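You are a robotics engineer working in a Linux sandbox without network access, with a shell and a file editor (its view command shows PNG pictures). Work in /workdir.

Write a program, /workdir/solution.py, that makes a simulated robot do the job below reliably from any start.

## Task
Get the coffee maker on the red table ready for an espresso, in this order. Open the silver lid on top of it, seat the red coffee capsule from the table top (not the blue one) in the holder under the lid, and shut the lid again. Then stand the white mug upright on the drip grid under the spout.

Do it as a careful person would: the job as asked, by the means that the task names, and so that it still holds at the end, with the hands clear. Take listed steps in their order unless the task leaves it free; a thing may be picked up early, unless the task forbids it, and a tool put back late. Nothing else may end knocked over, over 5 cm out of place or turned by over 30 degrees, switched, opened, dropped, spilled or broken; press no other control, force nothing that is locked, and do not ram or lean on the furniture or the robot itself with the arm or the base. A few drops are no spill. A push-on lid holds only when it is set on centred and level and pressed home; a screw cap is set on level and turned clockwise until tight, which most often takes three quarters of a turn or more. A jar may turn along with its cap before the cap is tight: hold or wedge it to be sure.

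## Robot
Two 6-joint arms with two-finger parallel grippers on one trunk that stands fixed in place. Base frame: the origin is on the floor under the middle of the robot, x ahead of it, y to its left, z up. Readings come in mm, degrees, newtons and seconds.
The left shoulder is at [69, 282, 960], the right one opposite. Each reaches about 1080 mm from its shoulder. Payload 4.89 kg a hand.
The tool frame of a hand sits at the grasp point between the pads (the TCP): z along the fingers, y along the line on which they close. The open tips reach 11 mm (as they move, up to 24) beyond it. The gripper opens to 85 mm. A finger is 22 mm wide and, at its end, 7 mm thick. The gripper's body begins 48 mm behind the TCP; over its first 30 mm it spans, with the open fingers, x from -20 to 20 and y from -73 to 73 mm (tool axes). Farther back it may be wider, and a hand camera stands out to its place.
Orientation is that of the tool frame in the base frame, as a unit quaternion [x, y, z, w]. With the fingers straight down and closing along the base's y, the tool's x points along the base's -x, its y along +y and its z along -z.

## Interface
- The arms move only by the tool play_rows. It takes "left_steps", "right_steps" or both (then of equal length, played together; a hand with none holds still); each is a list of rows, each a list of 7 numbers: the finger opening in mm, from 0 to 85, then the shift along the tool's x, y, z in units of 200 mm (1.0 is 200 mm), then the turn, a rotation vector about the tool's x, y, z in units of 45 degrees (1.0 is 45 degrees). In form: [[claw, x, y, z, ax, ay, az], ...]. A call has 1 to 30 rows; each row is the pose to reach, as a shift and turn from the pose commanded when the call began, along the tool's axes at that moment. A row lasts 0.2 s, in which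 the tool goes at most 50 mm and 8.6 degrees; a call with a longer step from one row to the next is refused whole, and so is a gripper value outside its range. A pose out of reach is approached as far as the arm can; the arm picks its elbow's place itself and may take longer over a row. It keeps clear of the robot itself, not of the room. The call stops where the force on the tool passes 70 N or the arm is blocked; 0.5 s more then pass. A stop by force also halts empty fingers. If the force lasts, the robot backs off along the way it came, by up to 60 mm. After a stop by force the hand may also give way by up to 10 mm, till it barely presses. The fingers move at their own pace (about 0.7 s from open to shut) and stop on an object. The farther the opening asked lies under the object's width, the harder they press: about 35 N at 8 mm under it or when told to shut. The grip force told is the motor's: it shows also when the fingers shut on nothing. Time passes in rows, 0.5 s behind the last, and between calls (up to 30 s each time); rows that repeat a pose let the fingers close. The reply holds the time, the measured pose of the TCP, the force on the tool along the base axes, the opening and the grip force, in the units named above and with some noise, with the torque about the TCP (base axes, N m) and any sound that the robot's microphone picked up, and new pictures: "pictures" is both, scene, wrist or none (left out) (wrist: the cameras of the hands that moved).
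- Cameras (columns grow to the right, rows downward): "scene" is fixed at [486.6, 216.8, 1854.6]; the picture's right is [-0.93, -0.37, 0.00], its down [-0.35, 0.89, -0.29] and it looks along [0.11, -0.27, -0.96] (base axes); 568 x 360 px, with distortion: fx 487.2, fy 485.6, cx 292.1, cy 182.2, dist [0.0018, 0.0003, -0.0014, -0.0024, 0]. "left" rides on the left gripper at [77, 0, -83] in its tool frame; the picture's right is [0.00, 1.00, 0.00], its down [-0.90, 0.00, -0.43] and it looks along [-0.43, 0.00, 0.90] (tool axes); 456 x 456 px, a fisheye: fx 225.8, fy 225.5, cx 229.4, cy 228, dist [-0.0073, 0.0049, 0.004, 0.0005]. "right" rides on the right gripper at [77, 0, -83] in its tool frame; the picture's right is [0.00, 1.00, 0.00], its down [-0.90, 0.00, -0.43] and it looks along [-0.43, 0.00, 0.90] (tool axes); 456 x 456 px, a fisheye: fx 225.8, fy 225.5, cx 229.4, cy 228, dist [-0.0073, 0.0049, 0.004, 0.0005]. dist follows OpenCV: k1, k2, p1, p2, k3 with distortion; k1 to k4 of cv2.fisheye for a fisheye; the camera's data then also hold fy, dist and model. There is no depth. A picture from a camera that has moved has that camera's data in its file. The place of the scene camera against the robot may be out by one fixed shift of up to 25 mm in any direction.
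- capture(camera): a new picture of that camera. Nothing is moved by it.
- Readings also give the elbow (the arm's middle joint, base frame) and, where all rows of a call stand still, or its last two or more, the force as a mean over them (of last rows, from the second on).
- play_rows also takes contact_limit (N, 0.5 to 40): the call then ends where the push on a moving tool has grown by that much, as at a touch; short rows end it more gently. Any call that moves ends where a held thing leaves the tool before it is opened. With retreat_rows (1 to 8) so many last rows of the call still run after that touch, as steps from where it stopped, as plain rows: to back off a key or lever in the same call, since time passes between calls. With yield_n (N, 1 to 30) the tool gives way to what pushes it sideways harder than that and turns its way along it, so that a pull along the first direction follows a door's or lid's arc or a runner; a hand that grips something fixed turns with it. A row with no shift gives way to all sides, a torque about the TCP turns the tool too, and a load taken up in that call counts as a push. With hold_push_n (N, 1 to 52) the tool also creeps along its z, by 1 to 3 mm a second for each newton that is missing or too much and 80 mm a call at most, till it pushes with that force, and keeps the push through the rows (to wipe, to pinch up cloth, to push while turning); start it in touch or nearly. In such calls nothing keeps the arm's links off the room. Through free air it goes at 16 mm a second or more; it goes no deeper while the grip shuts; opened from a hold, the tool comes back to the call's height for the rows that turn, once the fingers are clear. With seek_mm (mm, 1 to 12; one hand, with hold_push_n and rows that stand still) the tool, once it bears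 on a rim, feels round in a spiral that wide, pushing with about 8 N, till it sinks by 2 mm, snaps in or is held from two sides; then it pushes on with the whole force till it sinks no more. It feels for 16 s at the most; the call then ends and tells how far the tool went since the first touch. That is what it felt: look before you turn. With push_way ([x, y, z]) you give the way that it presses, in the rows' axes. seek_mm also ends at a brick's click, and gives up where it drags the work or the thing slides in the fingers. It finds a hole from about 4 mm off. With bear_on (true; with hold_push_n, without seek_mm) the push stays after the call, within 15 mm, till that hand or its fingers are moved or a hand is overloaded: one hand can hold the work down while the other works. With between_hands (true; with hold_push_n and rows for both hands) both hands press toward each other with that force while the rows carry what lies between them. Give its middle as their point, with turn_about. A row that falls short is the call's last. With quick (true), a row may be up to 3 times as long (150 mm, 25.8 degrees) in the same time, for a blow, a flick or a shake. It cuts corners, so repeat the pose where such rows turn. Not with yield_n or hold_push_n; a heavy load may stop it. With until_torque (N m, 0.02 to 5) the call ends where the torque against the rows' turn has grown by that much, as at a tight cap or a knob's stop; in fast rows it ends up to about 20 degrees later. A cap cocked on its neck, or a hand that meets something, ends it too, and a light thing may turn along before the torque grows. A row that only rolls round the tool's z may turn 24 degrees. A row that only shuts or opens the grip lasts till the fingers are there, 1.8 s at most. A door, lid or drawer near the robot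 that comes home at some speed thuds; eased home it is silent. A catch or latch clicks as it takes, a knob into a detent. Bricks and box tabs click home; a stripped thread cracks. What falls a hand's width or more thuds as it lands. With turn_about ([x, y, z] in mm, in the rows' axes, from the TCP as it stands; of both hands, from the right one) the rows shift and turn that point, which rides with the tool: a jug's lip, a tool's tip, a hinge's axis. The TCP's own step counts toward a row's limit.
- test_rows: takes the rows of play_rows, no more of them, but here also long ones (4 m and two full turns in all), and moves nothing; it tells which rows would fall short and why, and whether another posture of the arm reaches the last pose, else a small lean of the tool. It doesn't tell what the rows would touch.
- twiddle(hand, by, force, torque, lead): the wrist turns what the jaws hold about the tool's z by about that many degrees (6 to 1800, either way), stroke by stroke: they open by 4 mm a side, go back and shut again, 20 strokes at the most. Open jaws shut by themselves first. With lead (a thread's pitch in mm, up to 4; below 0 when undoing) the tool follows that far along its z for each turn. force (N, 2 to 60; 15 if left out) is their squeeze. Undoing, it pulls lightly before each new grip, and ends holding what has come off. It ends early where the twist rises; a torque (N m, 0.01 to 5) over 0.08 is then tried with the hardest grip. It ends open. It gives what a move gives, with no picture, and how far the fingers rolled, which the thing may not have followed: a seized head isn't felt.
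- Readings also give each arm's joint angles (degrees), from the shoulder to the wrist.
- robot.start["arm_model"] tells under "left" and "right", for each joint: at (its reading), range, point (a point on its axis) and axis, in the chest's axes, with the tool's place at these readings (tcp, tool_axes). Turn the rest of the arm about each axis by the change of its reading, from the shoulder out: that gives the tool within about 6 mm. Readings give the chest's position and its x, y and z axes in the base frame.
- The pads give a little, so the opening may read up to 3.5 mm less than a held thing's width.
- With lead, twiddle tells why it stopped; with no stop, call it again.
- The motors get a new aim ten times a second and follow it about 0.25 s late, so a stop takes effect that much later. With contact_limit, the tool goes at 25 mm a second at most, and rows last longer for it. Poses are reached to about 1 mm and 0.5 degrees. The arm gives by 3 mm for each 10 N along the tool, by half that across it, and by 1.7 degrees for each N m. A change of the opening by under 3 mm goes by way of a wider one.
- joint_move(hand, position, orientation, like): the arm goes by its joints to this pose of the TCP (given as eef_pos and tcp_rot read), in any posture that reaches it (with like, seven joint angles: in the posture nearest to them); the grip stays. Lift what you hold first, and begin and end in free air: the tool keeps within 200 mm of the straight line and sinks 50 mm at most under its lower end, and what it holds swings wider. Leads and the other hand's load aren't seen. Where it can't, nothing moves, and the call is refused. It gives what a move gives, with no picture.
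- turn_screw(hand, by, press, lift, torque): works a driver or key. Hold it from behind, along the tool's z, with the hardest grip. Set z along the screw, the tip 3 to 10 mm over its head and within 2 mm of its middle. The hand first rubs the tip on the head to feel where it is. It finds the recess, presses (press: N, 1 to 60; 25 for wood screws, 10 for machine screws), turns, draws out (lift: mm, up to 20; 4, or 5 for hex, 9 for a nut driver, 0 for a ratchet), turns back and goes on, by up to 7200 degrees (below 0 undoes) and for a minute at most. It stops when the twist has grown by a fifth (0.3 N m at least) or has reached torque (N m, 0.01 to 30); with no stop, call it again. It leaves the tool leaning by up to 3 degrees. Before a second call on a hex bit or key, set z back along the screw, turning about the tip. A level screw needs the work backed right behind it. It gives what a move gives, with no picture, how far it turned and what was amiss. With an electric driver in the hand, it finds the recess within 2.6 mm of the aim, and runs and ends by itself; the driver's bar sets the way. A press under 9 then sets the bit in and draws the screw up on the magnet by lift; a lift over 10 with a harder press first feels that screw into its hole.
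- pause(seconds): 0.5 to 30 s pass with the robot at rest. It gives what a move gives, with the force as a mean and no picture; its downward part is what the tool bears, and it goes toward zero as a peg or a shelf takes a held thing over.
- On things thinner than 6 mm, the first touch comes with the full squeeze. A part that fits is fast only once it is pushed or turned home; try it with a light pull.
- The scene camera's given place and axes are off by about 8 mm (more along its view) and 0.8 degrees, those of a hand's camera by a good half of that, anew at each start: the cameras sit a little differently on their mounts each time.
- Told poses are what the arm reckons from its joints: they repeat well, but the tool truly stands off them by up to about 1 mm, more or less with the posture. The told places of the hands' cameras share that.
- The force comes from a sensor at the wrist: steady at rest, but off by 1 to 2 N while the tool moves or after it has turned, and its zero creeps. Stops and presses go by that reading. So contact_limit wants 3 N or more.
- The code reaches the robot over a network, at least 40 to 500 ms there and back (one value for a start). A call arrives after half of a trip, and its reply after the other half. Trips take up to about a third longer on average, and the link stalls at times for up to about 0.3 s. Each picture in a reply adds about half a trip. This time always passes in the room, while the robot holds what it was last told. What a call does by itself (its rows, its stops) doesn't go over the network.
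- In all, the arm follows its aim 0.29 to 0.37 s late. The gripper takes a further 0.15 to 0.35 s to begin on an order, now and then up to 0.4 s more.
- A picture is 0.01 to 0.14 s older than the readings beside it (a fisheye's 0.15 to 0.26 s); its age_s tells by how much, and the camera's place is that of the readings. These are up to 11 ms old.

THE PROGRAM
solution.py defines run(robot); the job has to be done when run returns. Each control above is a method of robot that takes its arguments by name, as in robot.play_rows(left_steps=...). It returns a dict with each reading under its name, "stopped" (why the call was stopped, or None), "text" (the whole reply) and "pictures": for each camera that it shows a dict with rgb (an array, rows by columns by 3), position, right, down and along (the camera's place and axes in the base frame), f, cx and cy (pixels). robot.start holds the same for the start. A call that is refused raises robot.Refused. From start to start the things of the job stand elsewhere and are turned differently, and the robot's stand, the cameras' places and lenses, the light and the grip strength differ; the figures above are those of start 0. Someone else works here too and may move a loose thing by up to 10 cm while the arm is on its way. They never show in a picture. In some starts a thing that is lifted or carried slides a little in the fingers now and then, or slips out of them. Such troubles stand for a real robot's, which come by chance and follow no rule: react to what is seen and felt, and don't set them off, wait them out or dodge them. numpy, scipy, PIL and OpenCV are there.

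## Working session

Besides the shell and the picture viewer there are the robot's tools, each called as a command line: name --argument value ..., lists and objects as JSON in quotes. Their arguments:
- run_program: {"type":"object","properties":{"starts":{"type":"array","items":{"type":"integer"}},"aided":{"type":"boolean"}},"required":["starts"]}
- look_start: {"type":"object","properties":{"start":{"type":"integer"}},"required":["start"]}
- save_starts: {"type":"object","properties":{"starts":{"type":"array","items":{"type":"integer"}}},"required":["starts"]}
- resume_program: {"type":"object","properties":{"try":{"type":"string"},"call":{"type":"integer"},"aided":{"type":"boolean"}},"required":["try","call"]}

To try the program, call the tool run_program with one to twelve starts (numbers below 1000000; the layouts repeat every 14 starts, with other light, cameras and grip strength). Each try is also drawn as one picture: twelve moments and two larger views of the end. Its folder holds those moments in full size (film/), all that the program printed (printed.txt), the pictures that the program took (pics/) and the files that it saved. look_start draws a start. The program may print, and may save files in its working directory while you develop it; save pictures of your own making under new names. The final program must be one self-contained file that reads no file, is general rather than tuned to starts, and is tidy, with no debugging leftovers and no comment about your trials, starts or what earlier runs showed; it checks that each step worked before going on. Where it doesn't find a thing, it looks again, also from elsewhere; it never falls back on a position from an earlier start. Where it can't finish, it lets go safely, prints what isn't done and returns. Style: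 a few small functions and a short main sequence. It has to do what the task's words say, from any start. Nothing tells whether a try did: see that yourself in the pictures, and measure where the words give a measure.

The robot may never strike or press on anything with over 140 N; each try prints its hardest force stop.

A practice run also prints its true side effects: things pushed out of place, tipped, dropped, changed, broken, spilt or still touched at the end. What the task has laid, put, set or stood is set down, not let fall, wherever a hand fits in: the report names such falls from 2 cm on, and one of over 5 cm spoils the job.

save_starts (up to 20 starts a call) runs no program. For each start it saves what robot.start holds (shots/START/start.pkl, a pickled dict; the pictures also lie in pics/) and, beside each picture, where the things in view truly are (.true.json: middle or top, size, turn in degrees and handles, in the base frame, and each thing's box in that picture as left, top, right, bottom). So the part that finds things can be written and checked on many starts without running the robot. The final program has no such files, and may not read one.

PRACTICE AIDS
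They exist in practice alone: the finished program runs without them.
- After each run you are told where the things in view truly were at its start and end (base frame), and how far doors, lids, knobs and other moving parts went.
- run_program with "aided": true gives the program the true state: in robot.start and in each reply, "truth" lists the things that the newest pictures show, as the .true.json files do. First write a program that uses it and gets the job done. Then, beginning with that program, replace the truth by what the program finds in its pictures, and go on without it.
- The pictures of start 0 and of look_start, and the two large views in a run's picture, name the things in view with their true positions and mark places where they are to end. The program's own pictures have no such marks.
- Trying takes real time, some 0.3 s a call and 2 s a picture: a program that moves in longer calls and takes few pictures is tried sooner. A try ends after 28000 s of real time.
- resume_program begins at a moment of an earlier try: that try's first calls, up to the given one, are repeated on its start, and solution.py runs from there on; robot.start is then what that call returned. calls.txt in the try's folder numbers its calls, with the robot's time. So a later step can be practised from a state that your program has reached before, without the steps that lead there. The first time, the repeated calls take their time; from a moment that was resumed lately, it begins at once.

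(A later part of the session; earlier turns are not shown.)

View /workdir/v/z.png

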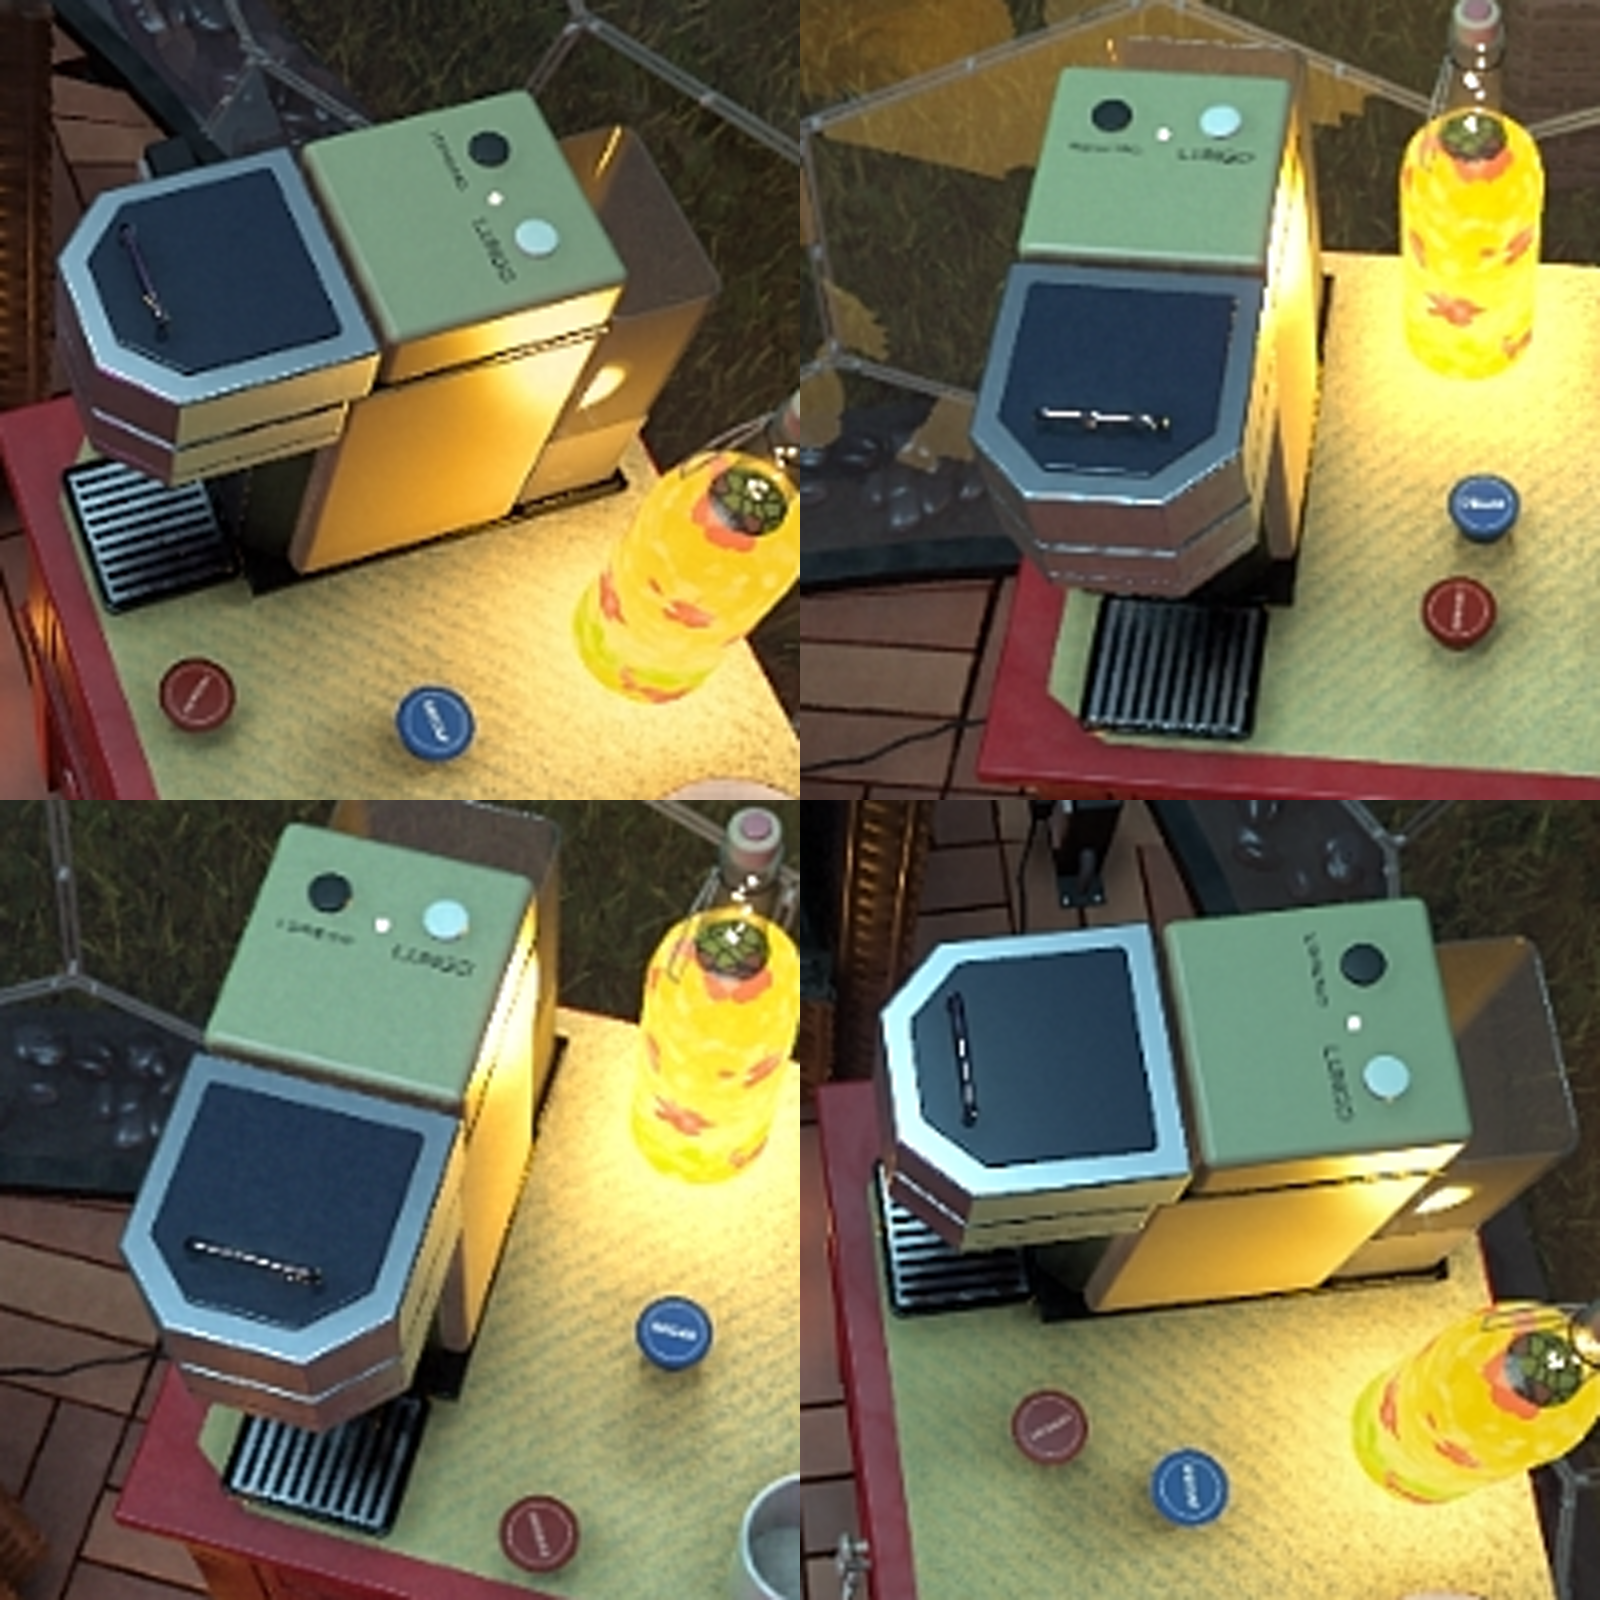

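```bash
cd /workdir; mkdir -p dev; cat > dev/lib.py <<'EOF'
import numpy as np, cv2, pickle, time
from scipy.spatial.transform import Rotation as Rot
np.set_printoptions(precision=1, suppress=True, linewidth=160)

def unit(v):
    v=np.asarray(v,float); return v/np.linalg.norm(v)
def rot(axis,deg): return Rot.from_rotvec(unit(axis)*np.radians(deg)).as_matrix()
DOWN=np.diag([-1.,1.,-1.])
def tool(yaw=0,tilt=0,roll=0):
    "tilt: fingers lean forward (toward heading yaw); roll about the tool z"
    return rot([0,0,1],yaw)@rot([0,1,0],-tilt)@DOWN@rot([0,0,1],roll)
CAM=np.array([77.,0,-83])
class Arm:
    def __init__(s,robot,side):
        s.r=robot; s.side=side; s.take(robot.start); s.claw=85.
    def take(s,rep):
        s.rep=rep
        if s.side+'_eef_pos' in rep:
            s.p=np.array(rep[s.side+'_eef_pos'],float); s.R=Rot.from_quat(rep[s.side+'_tcp_rot']).as_matrix()
            s.gap=rep[s.side+'_finger_gap']; s.f=np.array(rep[s.side+'_force'])
        return rep
    def rows(s,poses,claw):
        return [[float(claw),*(s.R.T@(p-s.p)/200).tolist(),*(np.degrees(Rot.from_matrix(s.R.T@R).as_rotvec())/45).tolist()] for p,R in poses]
    def path(s,poses,claw=None,**kw):
        if claw is not None: s.claw=claw
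        for i in range(0,len(poses),30):
            rep=s.take(s.r.play_rows(**{s.side+'_steps':s.rows(poses[i:i+30],s.claw)},**kw))
            if rep['stopped']: print('STOP',rep['stopped']); break
        return rep
    def line(s,p,R=None,step=40,turn=7.5,p0=None,R0=None):
        p0=s.p if p0 is None else p0; R0=s.R if R0 is None else R0
        R=R0 if R is None else R; p=np.asarray(p,float)
        rv=Rot.from_matrix(R0.T@R).as_rotvec()
        n=int(max(1,np.ceil(np.linalg.norm(p-p0)/step),np.ceil(np.degrees(np.linalg.norm(rv))/turn)))
        return [(p0+(p-p0)*k/n,R0@Rot.from_rotvec(rv*k/n).as_matrix()) for k in range(1,n+1)]
    def go(s,p,R=None,claw=None,step=40,turn=7.5,hold=1,**kw):
        L=s.line(p,R,step,turn); L+= [L[-1]]*hold
        rep=s.path(L,claw,**kw)
        print(s.side,'at',s.p,'err',s.p-np.asarray(p),'ang %.1f'%np.degrees(Rot.from_matrix(s.R.T@L[-1][1]).magnitude()),'gap',s.gap,'F',s.f,'q',rep.get(s.side+'_joint angles'))
        return rep
    def grip(s,claw):
        rep=s.path([(s.p,s.R)],claw); print('grip',s.gap,rep[s.side+'_grip_force'],s.f); return rep
    def look(s):
        rep=s.r.capture(camera=s.side); pic=dict(rep['pictures'][s.side]); pic['tcp']=s.p.copy(); pic['R']=s.R.copy(); pic['gap']=s.gap; pic['side']=s.side
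        return pic
def truth(rep): return {t['name']:t for t in rep['truth']}
EOF
cat > dev/e1.py <<'EOF'
def run(robot):
    print(robot.start['truth'])
    T=truth(robot.start); piv=np.array(T['coffee maker lid']['pivot'])
    L=Arm(robot,'left'); R=Arm(robot,'right'); pics=[]
    print(L.go(piv+[-100,0,160],tool())['text'])
    pics.append(L.look())
    L.go(piv+[-60,0,80],tool()); pics.append(L.look())
    L.go(piv+[-100,0,100],tool(90)); pics.append(L.look())
    L.go(piv+[-100,0,100],tool(0)); 
    L.go(piv+[-100,0,100],tool(-90)); pics.append(L.look())
    L.go(piv+[-100,0,100],tool(0)); 
    L.go(piv+[-220,0,80],tool(0,20)); pics.append(L.look())
    L.go(piv+[-230,0,-30],tool(0,45)); pics.append(L.look())
    L.go(piv+[-230,0,-150],tool(0,50)); pics.append(L.look())
    L.go(piv+[-230,0,100],tool(0,20))
    L.go([450,350,1200],tool(0,0))
    R.go(piv+[-200,-200,100],tool(45,30)); pics.append(R.look())
    R.go(piv+[-100,-170,0],tool(80,45)); pics.append(R.look())
    R.go(piv+[-120,-170,-100],tool(75,55)); pics.append(R.look())
    R.go(piv+[-120,-200,0],tool(0,0)); pics.append(R.look())
    c=np.array(T['coffee capsule']['centre']); m=np.array(T['mug']['centre'])
    R.go(c+[-30,-20,100],tool(0,0)); pics.append(R.look())
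    R.go(m+[0,0,130],tool(0,0)); pics.append(R.look())
    R.go(c+[-70,-20,40],tool(0,45)); pics.append(R.look())
    R.go(m+[-110,0,20],tool(0,45)); pics.append(R.look())
    pickle.dump(pics,open('e1.pkl','wb'))
EOF
cat dev/lib.py dev/e1.py > solution.py
```

```text
(no output)
```

run_program --starts '[2]' --aided true

```text
start 2: the program ran to its end; ended at 52 s after 34 calls; force stops 0; side effects: none; picture: runs/002_start2/film.png
truly, at the start (base frame, mm): coffee maker lid middle [778.0, 185.0, 1003.0], turned to -0.0 degrees (shut 0.0, open 100.0); coffee capsule middle [735.0, -10.0, 734.0], turned 95.0 degrees; mug middle [762.0, -219.0, 769.0], turned -14.0 degrees; coffee maker cup stand top [758.0, 184.0, 732.0], turned -90.0 degrees
truly, at the end (base frame, mm): coffee maker lid middle [778.0, 185.0, 1003.0], turned to -0.0 degrees (shut 0.0, open 100.0); coffee capsule middle [735.0, -10.0, 734.0], turned 95.0 degrees; mug middle [762.0, -219.0, 769.0], turned -14.0 degrees; coffee maker cup stand top [758.0, 184.0, 732.0], turned -90.0 degrees; coffee capsule middle [880.0, 0.0, 735.0], turned -90.0 degrees; woven table mat middle [904.0, -26.0, 698.0], turned -90.0 degrees; upper red drawer middle [844.0, 0.0, 599.0], slid to 0.0 (shut 0.0, open 240.0); coffee cup middle [1021.0, -166.0, 762.0], turned -68.0 degrees; saucer middle [1015.0, -150.0, 731.0], turned -90.0 degrees; drip grid middle [759.0, 184.0, 729.0], turned -90.0 degrees; drip pan middle [759.0, 184.0, 727.0], turned -90.0 degrees; lower red drawer middle [844.0, 0.0, 474.0], slid to 0.0 (shut 0.0, open 240.0)
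truly, parts that move: coffee maker lid turns from 0 (shut) to 100 (open) degrees: -0 at the start, -0 to -0 on the way, -0 at the end; lungo button slides from 0 (shut) to 2 (open) mm: -0 at the start, -0 to -0 on the way, -0 at the end; espresso button slides from 0 (shut) to 2 (open) mm: -0 at the start, -0 to -0 on the way, -0 at the end; yellow bottle lamp button slides from 0 (shut) to 2 (open) mm: -0 at the start, -0 to -0 on the way, -0 at the end; upper red drawer slides from 0 (shut) to 240 (open) mm: 0 at the start, 0 to 0 on the way, 0 at the end; lower red drawer slides from 0 (shut) to 240 (open) mm: 0 at the start, 0 to 0 on the way, 0 at the end; repeller button slides from 0 (shut) to 2 (open) mm: -0 at the start, -0 to -0 on the way, -0 at the end
ol's z of: [180.0, -160.0]
chest position: [-0.2, 0.0, 959.8]
chest axes: [[1.0, -0.0001, 0.0001], [0.0001, 1.0, 0.0], [-0.0001, 0.0, 1.0]]
left at [ 784.9  185.  1103.7] err [-0.1  0.  -0.3] ang 0.4 gap 85.1 F [-0.7  0.2  0.4] q [7.9, 38.0, 0.0, 44.6, 82.6, 90.1, 8.1]
left at [ 745.6  185.5 1124.4] err [0.6 0.5 0.4] ang 0.3 gap 85.1 F [ 2.5 -4.2 -2.3] q [8.2, 31.4, 0.0, 52.2, 83.8, 89.8, 98.3]
left at [ 744.6  184.6 1124.2] err [-0.4 -0.4  0.2] ang 0.4 gap 85.1 F [ 0.7 -0.3  0.2] q [8.3, 31.6, 0.0, 51.8, 83.2, 89.9, 8.1]
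left at [ 744.9  185.1 1124.4] err [-0.1  0.1  0.4] ang 0.1 gap 85.1 F [-1.6  4.9  2.5] q [8.2, 31.4, 0.0, 52.2, 83.7, 89.9, -81.8]
left at [ 745.   185.1 1124. ] err [0.  0.1 0. ] ang 0.3 gap 85.1 F [ 0.3 -0.6  0.1] q [8.3, 31.4, 0.0, 52.4, 83.9, 90.3, 8.3]
left at [ 624.6  184.9 1103.5] err [-0.4 -0.1 -0.5] ang 0.2 gap 85.1 F [-0.2 -0.4 -0.3] q [11.5, 5.7, 0.0, 96.9, 122.2, 93.8, 10.7]
left at [615.6 185.2 994.3] err [0.6 0.2 0.3] ang 0.1 gap 85.1 F [-1.6  0.1 -0.7] q [14.1, 11.5, 0.0, 124.3, 179.8, 99.9, 10.1]
left at [614.5 184.5 873.9] err [-0.5 -0.5 -0.1] ang 0.2 gap 85.1 F [-2.  -0.1 -0.1] q [14.7, 31.3, 0.0, 129.3, 209.7, 101.3, 9.5]
left at [ 614.9  186.2 1124.2] err [-0.1  1.2  0.2] ang 0.2 gap 85.1 F [-0.4  0.1 -1.1] q [11.6, 3.9, 0.0, 95.9, 119.4, 93.9, 11.0]
left at [ 450.5  349.7 1200.3] err [ 0.5 -0.3  0.3] ang 0.3 gap 85.1 F [ 0.5 -0.3 -0.1] q [-9.4, -15.2, 0.0, 94.6, 79.3, 90.2, -9.5]
right at [ 644.8  -14.9 1124. ] err [-0.2  0.1  0. ] ang 0.3 gap 85.1 F [ 0.4 -0.5 -0.5] q [19.6, 14.5, 0.0, 87.9, 129.9, 77.9, -22.3]
right at [ 745.5   15.7 1024.5] err [0.5 0.7 0.5] ang 0.2 gap 85.1 F [ 1.   0.2 -0.9] q [11.2, 34.3, 0.0, 78.2, 132.2, 48.5, -61.4]
right at [724.5  14.6 923.8] err [-0.5 -0.4 -0.2] ang 0.4 gap 85.1 F [ 1.1  0.3 -0.7] q [9.9, 40.7, 0.0, 93.1, 164.9, 41.9, -51.3]
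right at [ 725.   -14.3 1024. ] err [0.  0.7 0. ] ang 0.5 gap 85.1 F [ 0.  -0.5 -0.3] q [21.4, 40.7, 0.0, 51.5, 91.8, 89.8, 21.6]
right at [706.8 -30.2 833.9] err [ 1.8 -0.2 -0.1] ang 0.2 gap 85.1 F [ 0.  -0.6  0.3] q [20.9, 44.6, 0.0, 73.7, 118.3, 90.1, 21.0]
right at [ 761.5 -219.   899.2] err [-0.5  0.   0.2] ang 0.5 gap 85.1 F [-0.4  0.  -0.3] q [5.4, 37.3, 0.0, 76.3, 113.8, 89.9, 5.0]
right at [666.3 -29.7 773.8] err [ 1.3  0.3 -0.2] ang 0.3 gap 85.1 F [-1.2  0.7 -0.8] q [28.7, 50.0, 0.0, 104.5, 195.5, 109.9, 21.3]
right at [ 651.5 -218.8  788.8] err [-0.5  0.2 -0.2] ang 0.4 gap 85.1 F [-0.8  1.3 -1.3] q [8.9, 43.0, 0.0, 124.5, 212.5, 96.4, 6.3]
```

```bash
cd /workdir; ls -R runs/002_start2 | head -70; head -c 3500 runs/002_start2/printed.txt; cat > dev/mont.py <<'EOF'
import sys, cv2, numpy as np, glob
def mont(files,out,cols=3,s=1.0):
    ims=[cv2.imread(f) if isinstance(f,str) else f for f in files]
    ims=[cv2.resize(i,None,fx=s,fy=s,interpolation=cv2.INTER_CUBIC) for i in ims]
    H=max(i.shape[0] for i in ims); W=max(i.shape[1] for i in ims)
    rows=(len(ims)+cols-1)//cols; M=np.zeros((rows*H,cols*W,3),np.uint8)
    for k,i in enumerate(ims):
        if isinstance(files[k],str): cv2.putText(i,files[k].split('/')[-1][:-4],(3,15),0,0.5,(0,255,255),1)
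        M[k//cols*H:k//cols*H+i.shape[0],k%cols*W:k%cols*W+i.shape[1]]=i
    cv2.imwrite(out,M)
if __name__=='__main__':
    mont(sys.argv[4:],sys.argv[1],int(sys.argv[2]),float(sys.argv[3]))
EOF
python3 dev/mont.py v/a.png 3 1.3 $(ls runs/002_start2/pics/*left.png | tail -n 7); python3 dev/mont.py v/b.png 3 1.3 $(ls runs/002_start2/pics/*right.png | tail -n 8)
```

```text
runs/002_start2:
calls.txt
e1.pkl
film
film.png
pics
printed.txt
solution.py

runs/002_start2/film:
00_0s.png
01_8s.png
02_8s.png
03_16s.png
04_21s.png
05_28s.png
06_28s.png
07_34s.png
08_42s.png
09_49s.png
10_49s.png
11_52s.png

runs/002_start2/pics:
000_left.json
000_left.png
000_right.json
000_right.png
000_scene.json
000_scene.png
002_left.json
002_left.png
004_left.json
004_left.png
007_left.json
007_left.png
011_left.json
011_left.png
015_left.json
015_left.png
017_left.json
017_left.png
019_left.json
019_left.png
025_right.json
025_right.png
027_right.json
027_right.png
029_right.json
029_right.png
032_right.json
032_right.png
034_right.json
034_right.png
036_right.json
036_right.png
039_right.json
039_right.png
041_right.json
041_right.png
[{'name': 'coffee maker lid', 'centre': [778.0, 185.0, 1003.0], 'handles': [[739.0, 185.0, 1041.0]], 'moves': 'turns', 'axis': [0.0, 1.0, 0.0], 'pivot': [845.0, 185.0, 1024.0], 'now': -0.0, 'shut_open': [0.0, 100.0]}, {'name': 'coffee capsule', 'centre': [735.0, -10.0, 734.0], 'size': [47.0, 47.0, 26.0], 'yaw': 95.0, 'tilt': 0, 'foot_top_z': [721.0, 747.0]}, {'name': 'mug', 'centre': [762.0, -219.0, 769.0], 'size': [116.0, 78.0, 95.0], 'yaw': -14.0, 'tilt': 0, 'foot_top_z': [721.0, 817.0], 'handles': [[814.0, -232.0, 778.0]]}, {'name': 'coffee maker cup stand', 'top': [758.0, 184.0, 732.0], 'size': [90.0, 90.0], 'yaw': -90.0}]
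left at [ 744.8  184.9 1183.4] err [-0.2 -0.1 -0.6] ang 0.3 gap 85.1 F [-0.4 -0.2  0.3] q [8.3, 33.7, 0.0, 39.8, 73.5, 90.1, 8.1]
time: 2.8
left_eef_pos: [744.8, 184.9, 1183.4]
left_tcp_rot: [0.002, 1.0, 0.001, 0.0]
left_force: [-0.4, -0.2, 0.3]
left_moment: [0.03, -0.04, 0.01]
left_finger_gap: 85.1
left_grip_force: 0.0
left_joint angles: [8.3, 33.7, 0.0, 39.8, 73.5, 90.1, 8.1]
left_elbow: [291.9, 379.0, 1314.0]
right_eef_pos: [366.5, -127.2, 1324.6]
right_tcp_rot: [0.0, 1.0, 0.001, 0.0]
right_force: [-0.1, -0.4, 0.0]
right_moment: [0.04, 0.0, -0.01]
right_finger_gap: 85.1
right_grip_force: 0.0
right_joint angles: [25.2, -6.0, 0.0, 68.0, 62.1, 89.9, 25.2]
right_elbow: [17.0, -432.9, 1383.1]
left joints allow a turn about the tool's z of: [180.0, -160.0]
chest position: [-0.2, 0.0, 959.8]
chest axes: [[1.0, -0.0001, 0.0001], [0.0001, 1.0, 0.0], [-0.0001, 0.0, 1.0]]
left at [ 784.9  185.  1103.7] err [-0.1  0.  -0.3] ang 0.4 gap 85.1 F [-0.7  0.2  0.4] q [7.9, 38.0, 0.0, 44.6, 82.6, 90.1, 8.1]
left at [ 745.6  185.5 1124.4] err [0.6 0.5 0.4] ang 0.3 gap 85.1 F [ 2.5 -4.2 -2.3] q [8.2, 31.4, 0.0, 52.2, 83.8, 89.8, 98.3]
left at [ 744.6  184.6 1124.2] err [-0.4 -0.4  0.2] ang 0.4 gap 85.1 F [ 0.7 -0.3  0.2] q [8.3, 31.6, 0.0, 51.8, 83.2, 89.9, 8.1]
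left at [ 744.9  185.1 1124.4] err [-0.1  0.1  0.4] ang 0.1 gap 85.1 F [-1.6  4.9  2.5] q [8.2, 31.4, 0.0, 52.2, 83.7, 89.9, -81.8]
left at [ 745.   185.1 1124. ] err [0.  0.1 0. ] ang 0.3 gap 85.1 F [ 0.3 -0.6  0.1] q [8.3, 31.4, 0.0, 52.4, 83.9, 90.3, 8.3]
left at [ 624.6  184.9 1103.5] err [-0.4 -0.1 -0.5] ang 0.2 gap 85.1 F [-0.2 -0.4 -0.3] q [11.5, 5.7, 0.0, 96.9, 122.2, 93.8, 10.7]
left at [615.6 185.2 994.3] err [0.6 0.2 0.3] ang 0.1 gap 85.1 F [-1.6  0.1 -0.7] q [14.1, 11.5, 0.0, 124.3, 179.8, 99.9, 10.1]
left at [614.5 184.5 873.9] err [-0.5 -0.5 -0.1] ang 0.2 gap 85.1 F [-2.  -0.1 -0.1] q [14.7, 31.3, 0.0, 129.3, 209.7, 101.3, 9.5]
left at [ 614.9  186.2 1124.2] err [-0.1  1.2  0.2] ang 0.2 gap 85.1 F [-0.4  0.1 -1.1] q [11.6, 3.9, 0.0, 95.9, 119.4, 93.9, 11.0]
left at [ 450.5  349.7 1200.3] err [ 0.5 -0.3  0.3] ang 0.3 gap 85.1 F [ 0.5 -0.3 -0.1] q [-9.4, -15.2, 0.0, 94.6, 79.3, 90.2, -9.5]
right at [ 644.8  -14.9 1124. ] err [-0.2  0.1  0. ] ang 0.3 gap 85.1 F [ 0.4 -0.5 -0.5] q [19.6, 14.5, 0.0, 87.9, 129.9, 77.9, -22.3]
right at [ 745.5   15.7 1024.5] err [0.5 0.7 0.5] ang 0.2 gap 85.1 F [ 1.   0.2 -0.9] q [11.2, 34.3, 0.0, 78.2, 132.2, 48.5, -61.4]
right at [724.5  14.6 923.8] err [-0.5 -0.4 -0.2] ang 0.4 gap 85.1 F [ 1.1  0.3 -0.7] q [9.9, 40.7, 0.0, 93.1, 164.9, 41.9, -51.3]
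right at [ 725.   -14.3 1024. ] err [0.  0.7 0. ] ang 0.5 gap 85.1 F [ 0.  -0.5 -0.3] q [21.4, 40.7, 0.0, 51.5, 91.8, 89.8, 21.6]
right at [706.8 -30.2 833.9] err [ 1.8 -0.2 -0.1] ang 0.2 gap 85.1 F [ 0.  -0.6  0.3] q [20.9, 44.6, 0.0, 73.7, 118.3, 90.1, 21.0]
right at [ 761.5 -219.   8
```

View /workdir/v/a.png

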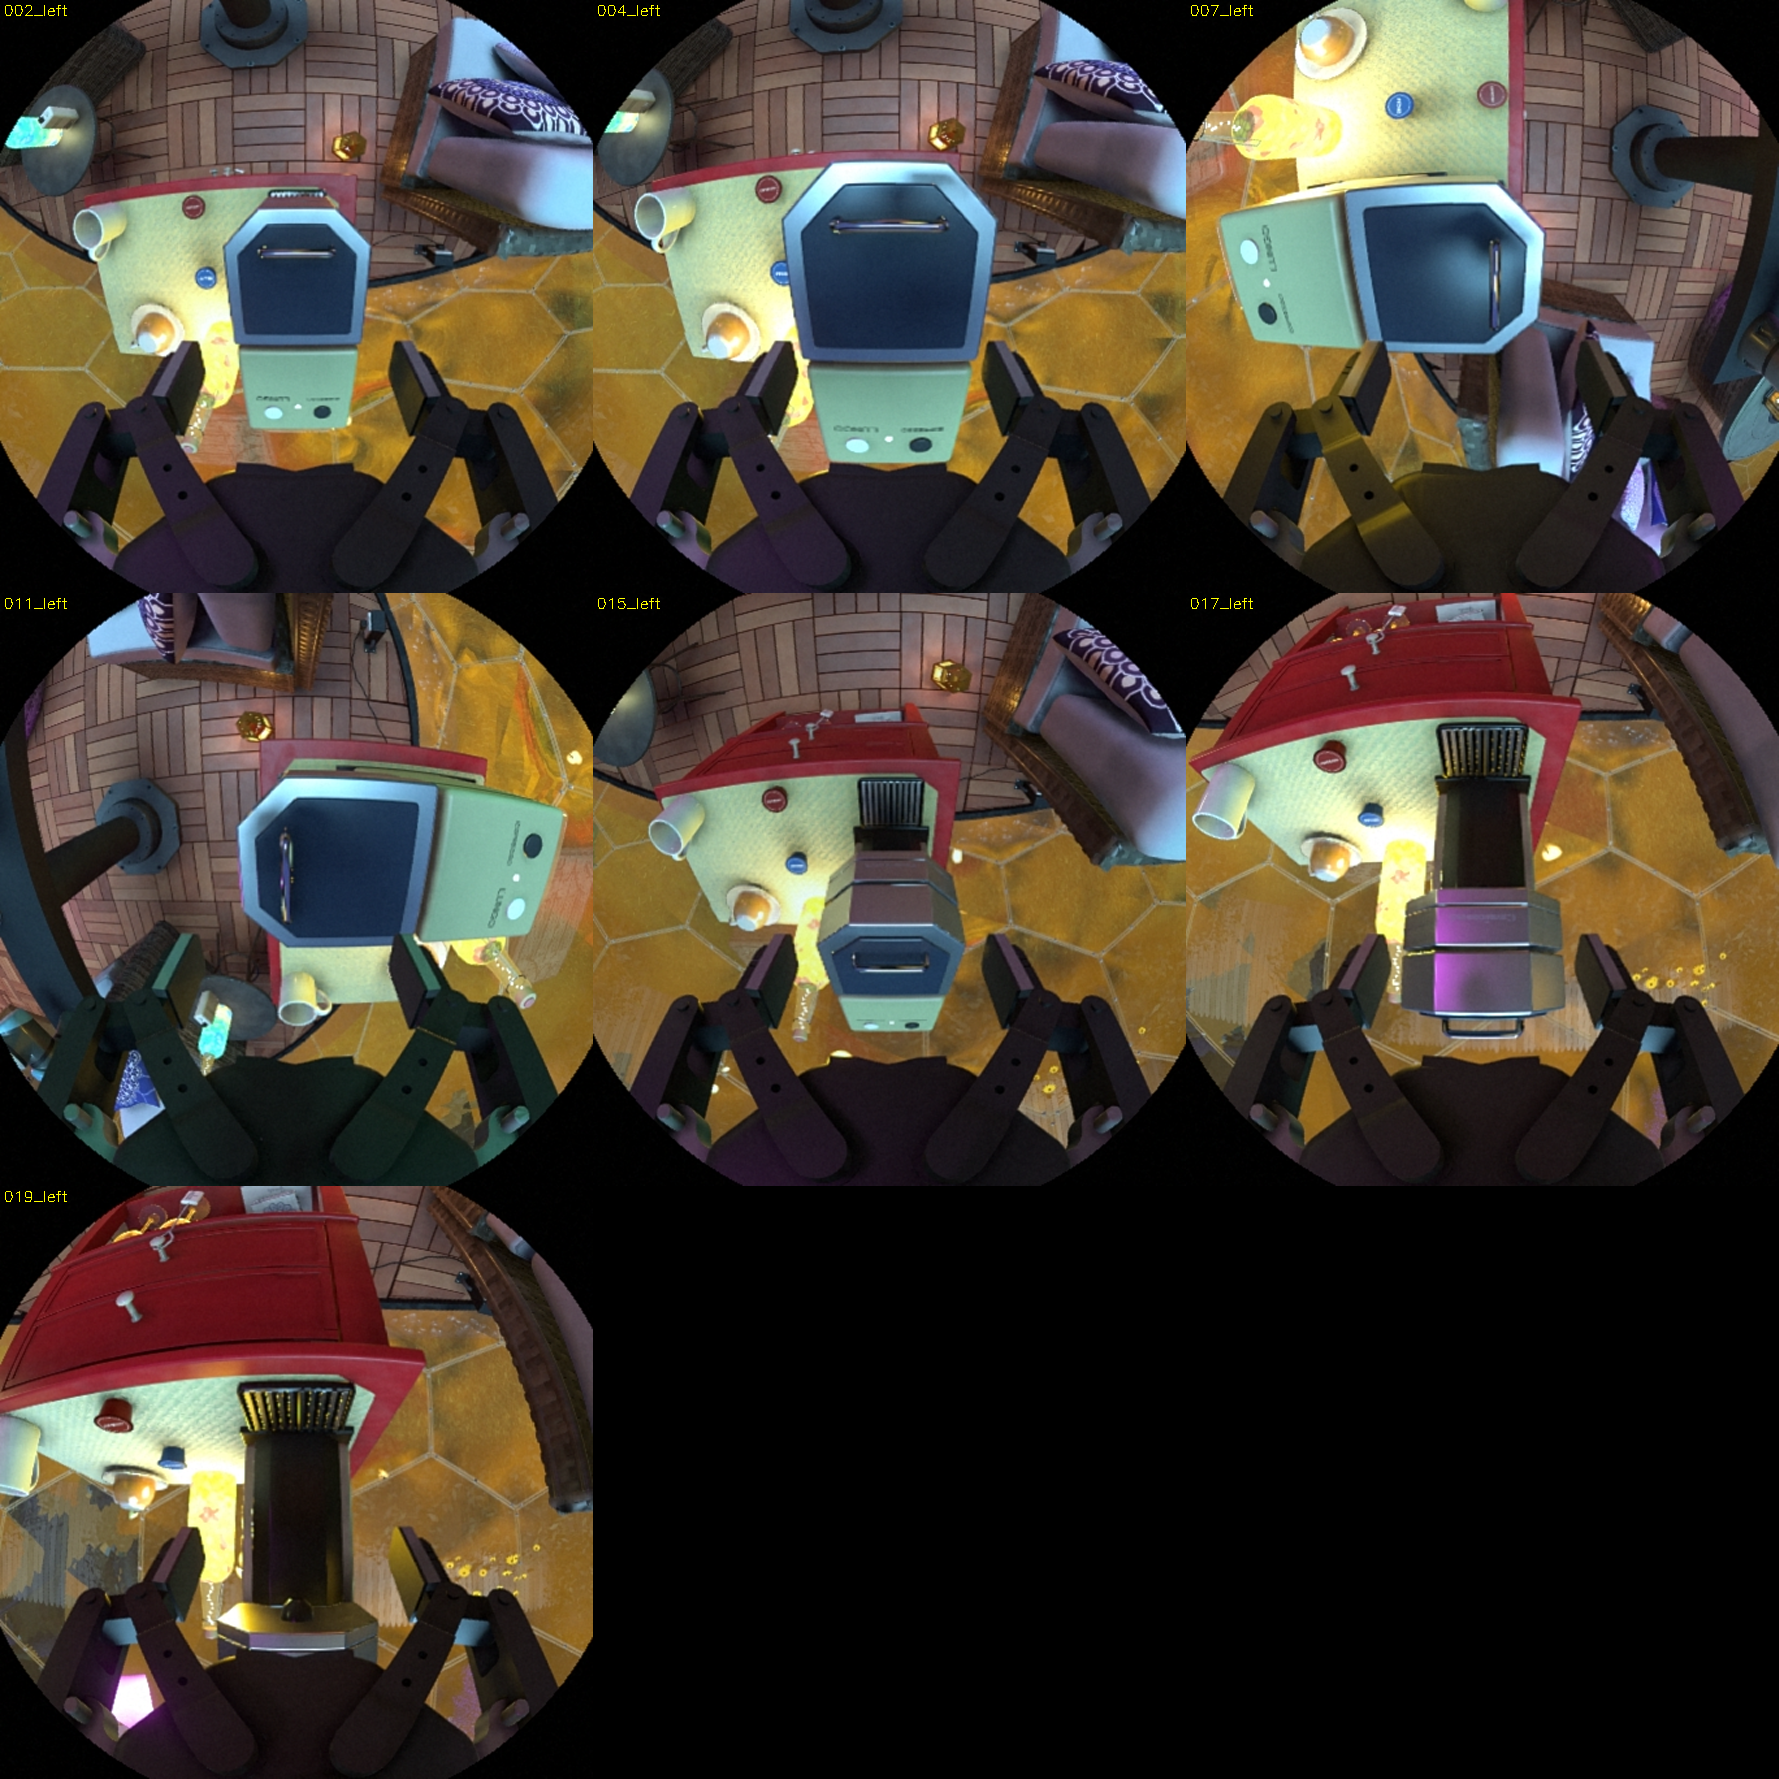

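View /workdir/v/b.png

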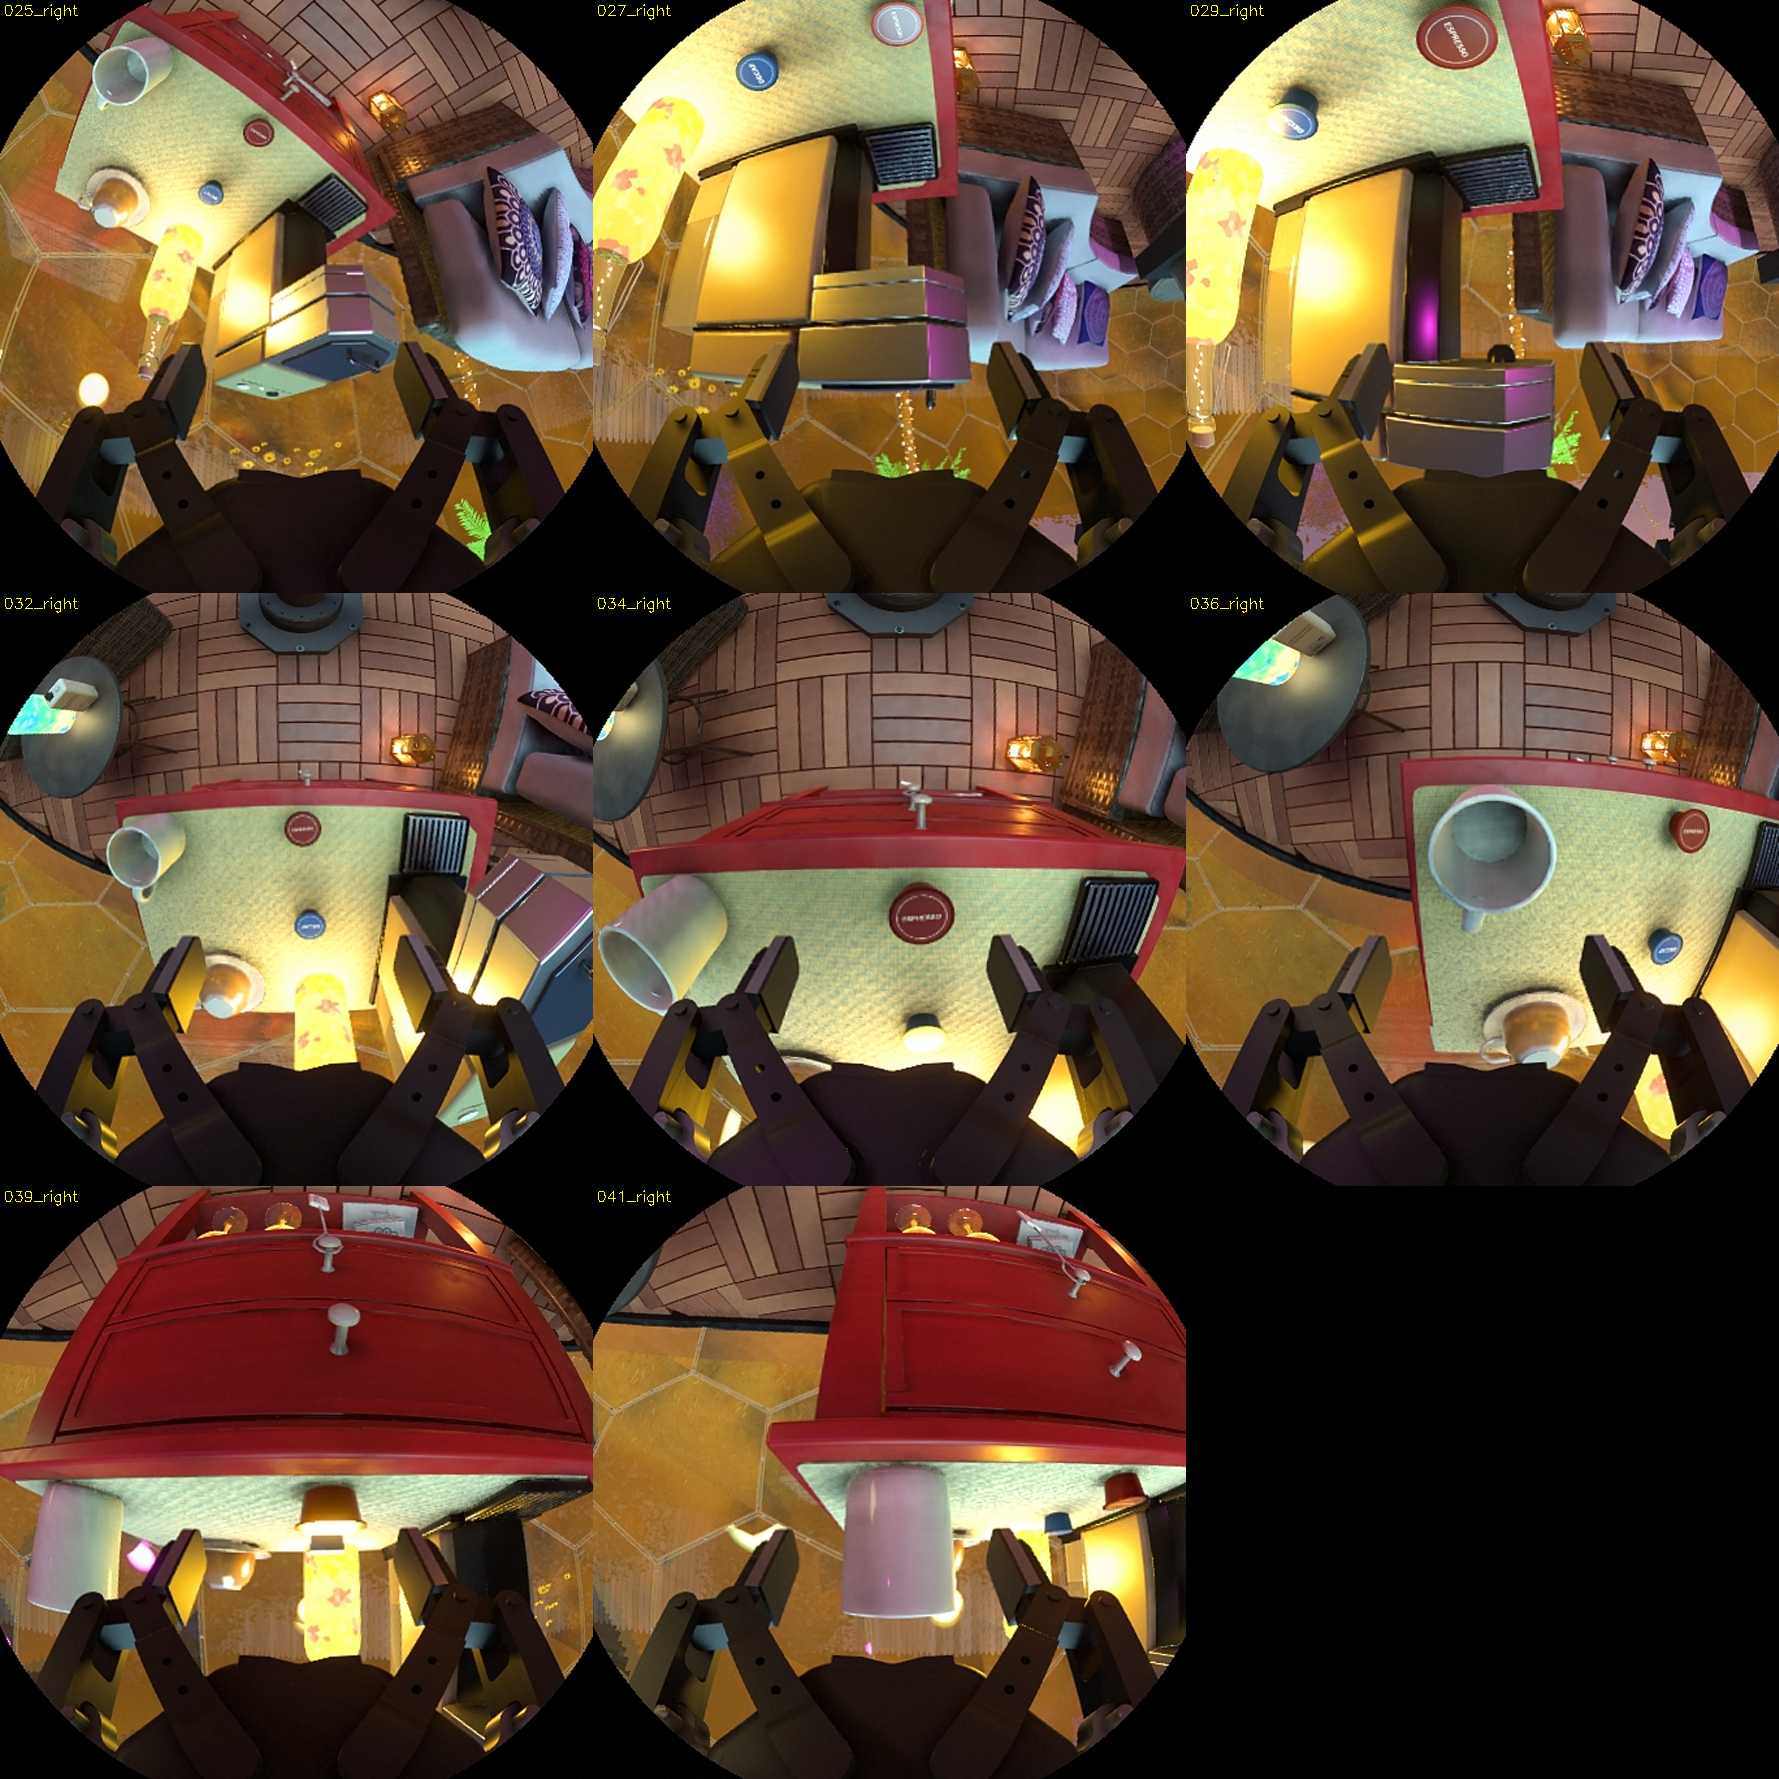

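```bash
cd /workdir; cat > dev/cam.py <<'EOF'
import numpy as np, cv2, pickle, json
np.set_printoptions(precision=2, suppress=True, linewidth=160)
def axes(p): return np.array([p['right'],p['down'],p['along']],float)
def project(p,X):
    X=np.asarray(X,float); c=(X-np.asarray(p['position']))@axes(p).T
    d=p['dist']
    if p['model']=='fisheye':
        r=np.hypot(c[...,0],c[...,1]); th=np.arctan2(r,c[...,2]); t2=th*th
        s=th*(1+t2*(d[0]+t2*(d[1]+t2*(d[2]+t2*d[3]))))/np.maximum(r,1e-9)
        u,v=c[...,0]*s,c[...,1]*s
    else:
        x,y=c[...,0]/c[...,2],c[...,1]/c[...,2]; r2=x*x+y*y; k=1+r2*(d[0]+r2*(d[1]+r2*d[4]))
        u=x*k+2*d[2]*x*y+d[3]*(r2+2*x*x); v=y*k+d[2]*(r2+2*y*y)+2*d[3]*x*y
    return np.stack([p['f']*u+p['cx'],p['fy']*v+p['cy']],-1)
def ortho(p,o,a,b,ra,rb,s=4):
    "picture of the plane o+a*u+b*v; u along columns"
    u=np.arange(ra[0],ra[1],1/s); v=np.arange(rb[0],rb[1],1/s)
    X=np.asarray(o,float)+u[None,:,None]*np.asarray(a,float)+v[:,None,None]*np.asarray(b,float)
    uv=project(p,X).astype(np.float32)
    return cv2.remap(np.ascontiguousarray(p['rgb'][...,::-1]),uv[...,0],uv[...,1],cv2.INTER_CUBIC)
def grid(im,ra,rb,s,step=10):
    im=im.copy(); o=im.copy()
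    for u in range(int(np.ceil(ra[0]/step)*step),int(ra[1]),step):
        x=int((u-ra[0])*s); cv2.line(o,(x,0),(x,im.shape[0]),(255,255,255),1)
    for v in range(int(np.ceil(rb[0]/step)*step),int(rb[1]),step):
        y=int((v-rb[0])*s); cv2.line(o,(0,y),(im.shape[1],y),(255,255,255),1)
    im=cv2.addWeighted(im,.8,o,.2,0)
    for u in range(int(np.ceil(ra[0]/step/2)*step*2),int(ra[1]),step*2): cv2.putText(im,str(u),(int((u-ra[0])*s)-10,12),0,.4,(0,255,255),1)
    for v in range(int(np.ceil(rb[0]/step/2)*step*2),int(rb[1]),step*2): cv2.putText(im,str(v),(0,int((v-rb[0])*s)+4),0,.4,(0,255,255),1)
    return im
EOF
cat > dev/t.py <<'EOF'
import sys; sys.path.insert(0,'dev')
from cam import *; from mont import mont
P=pickle.load(open('runs/002_start2/e1.pkl','rb'))
piv=np.array([845,185,1024.])
ims=[grid(ortho(P[i],piv,[1,0,0],[0,-1,0],(-150,140),(-80,80),3),(-150,140),(-80,80),3) for i in range(4)]
ims+= [grid(ortho(P[i],piv+[0,-60,0],[1,0,0],[0,0,-1],(-150,140),(-40,130),3),(-150,140),(-40,130),3) for i in (8,9)]
ims+= [grid(ortho(P[i],piv+[-106,0,0],[0,1,0],[0,0,-1],(-80,80),(-40,130),3),(-80,80),(-40,130),3) for i in (5,)]
ims+= [grid(ortho(P[i],piv+[0,0,0],[1,0,0],[0,0,-1],(-150,140),(-40,130),3),(-150,140),(-40,130),3) for i in (9,)]
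mont(ims,'v/a.png',2)
for p in P: print(p['R'].T@(p['position']-p['tcp']), (axes(p)@p['R']).ravel())
EOF
python3 dev/t.py
```

```text
[ 77.     0.06 -82.6 ] [ 0.    1.    0.   -0.9   0.   -0.43 -0.43 -0.    0.9 ]
[ 77.     0.13 -82.7 ] [-0.    1.    0.   -0.9  -0.   -0.43 -0.43 -0.    0.9 ]
[ 76.85   0.6  -82.58] [-0.    1.   -0.   -0.9  -0.   -0.43 -0.43 -0.    0.9 ]
[ 76.88  -0.08 -82.81] [-0.    1.    0.   -0.9  -0.   -0.43 -0.43 -0.    0.9 ]
[ 76.86   0.28 -83.17] [ 0.    1.   -0.   -0.9   0.   -0.43 -0.43  0.    0.9 ]
[ 77.33   0.2  -83.05] [ 0.    1.    0.   -0.9   0.   -0.43 -0.43  0.    0.9 ]
[ 77.28   0.27 -82.93] [ 0.    1.   -0.   -0.9   0.   -0.43 -0.43  0.    0.9 ]
[ 76.26  -0.67 -83.86] [-0.    1.   -0.   -0.9  -0.   -0.43 -0.43  0.    0.9 ]
[ 76.51  -0.43 -83.85] [-0.    1.   -0.   -0.9  -0.   -0.43 -0.43  0.    0.9 ]
[ 76.12  -0.63 -84.02] [-0.    1.   -0.   -0.9  -0.   -0.43 -0.43  0.    0.9 ]
[ 76.47  -0.6  -84.19] [ 0.    1.    0.   -0.9   0.   -0.43 -0.43  0.    0.9 ]
[ 76.6   -0.22 -84.  ] [ 0.    1.   -0.   -0.9  -0.   -0.43 -0.43  0.    0.9 ]
[ 76.07  -0.22 -83.71] [-0.    1.    0.   -0.9  -0.   -0.43 -0.43 -0.    0.9 ]
[ 75.92  -0.3  -83.35] [ 0.    1.    0.   -0.9   0.   -0.43 -0.43 -0.    0.9 ]
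[ 76.09  -0.2  -83.66] [ 0.    1.   -0.   -0.9   0.   -0.43 -0.43  0.    0.9 ]
```

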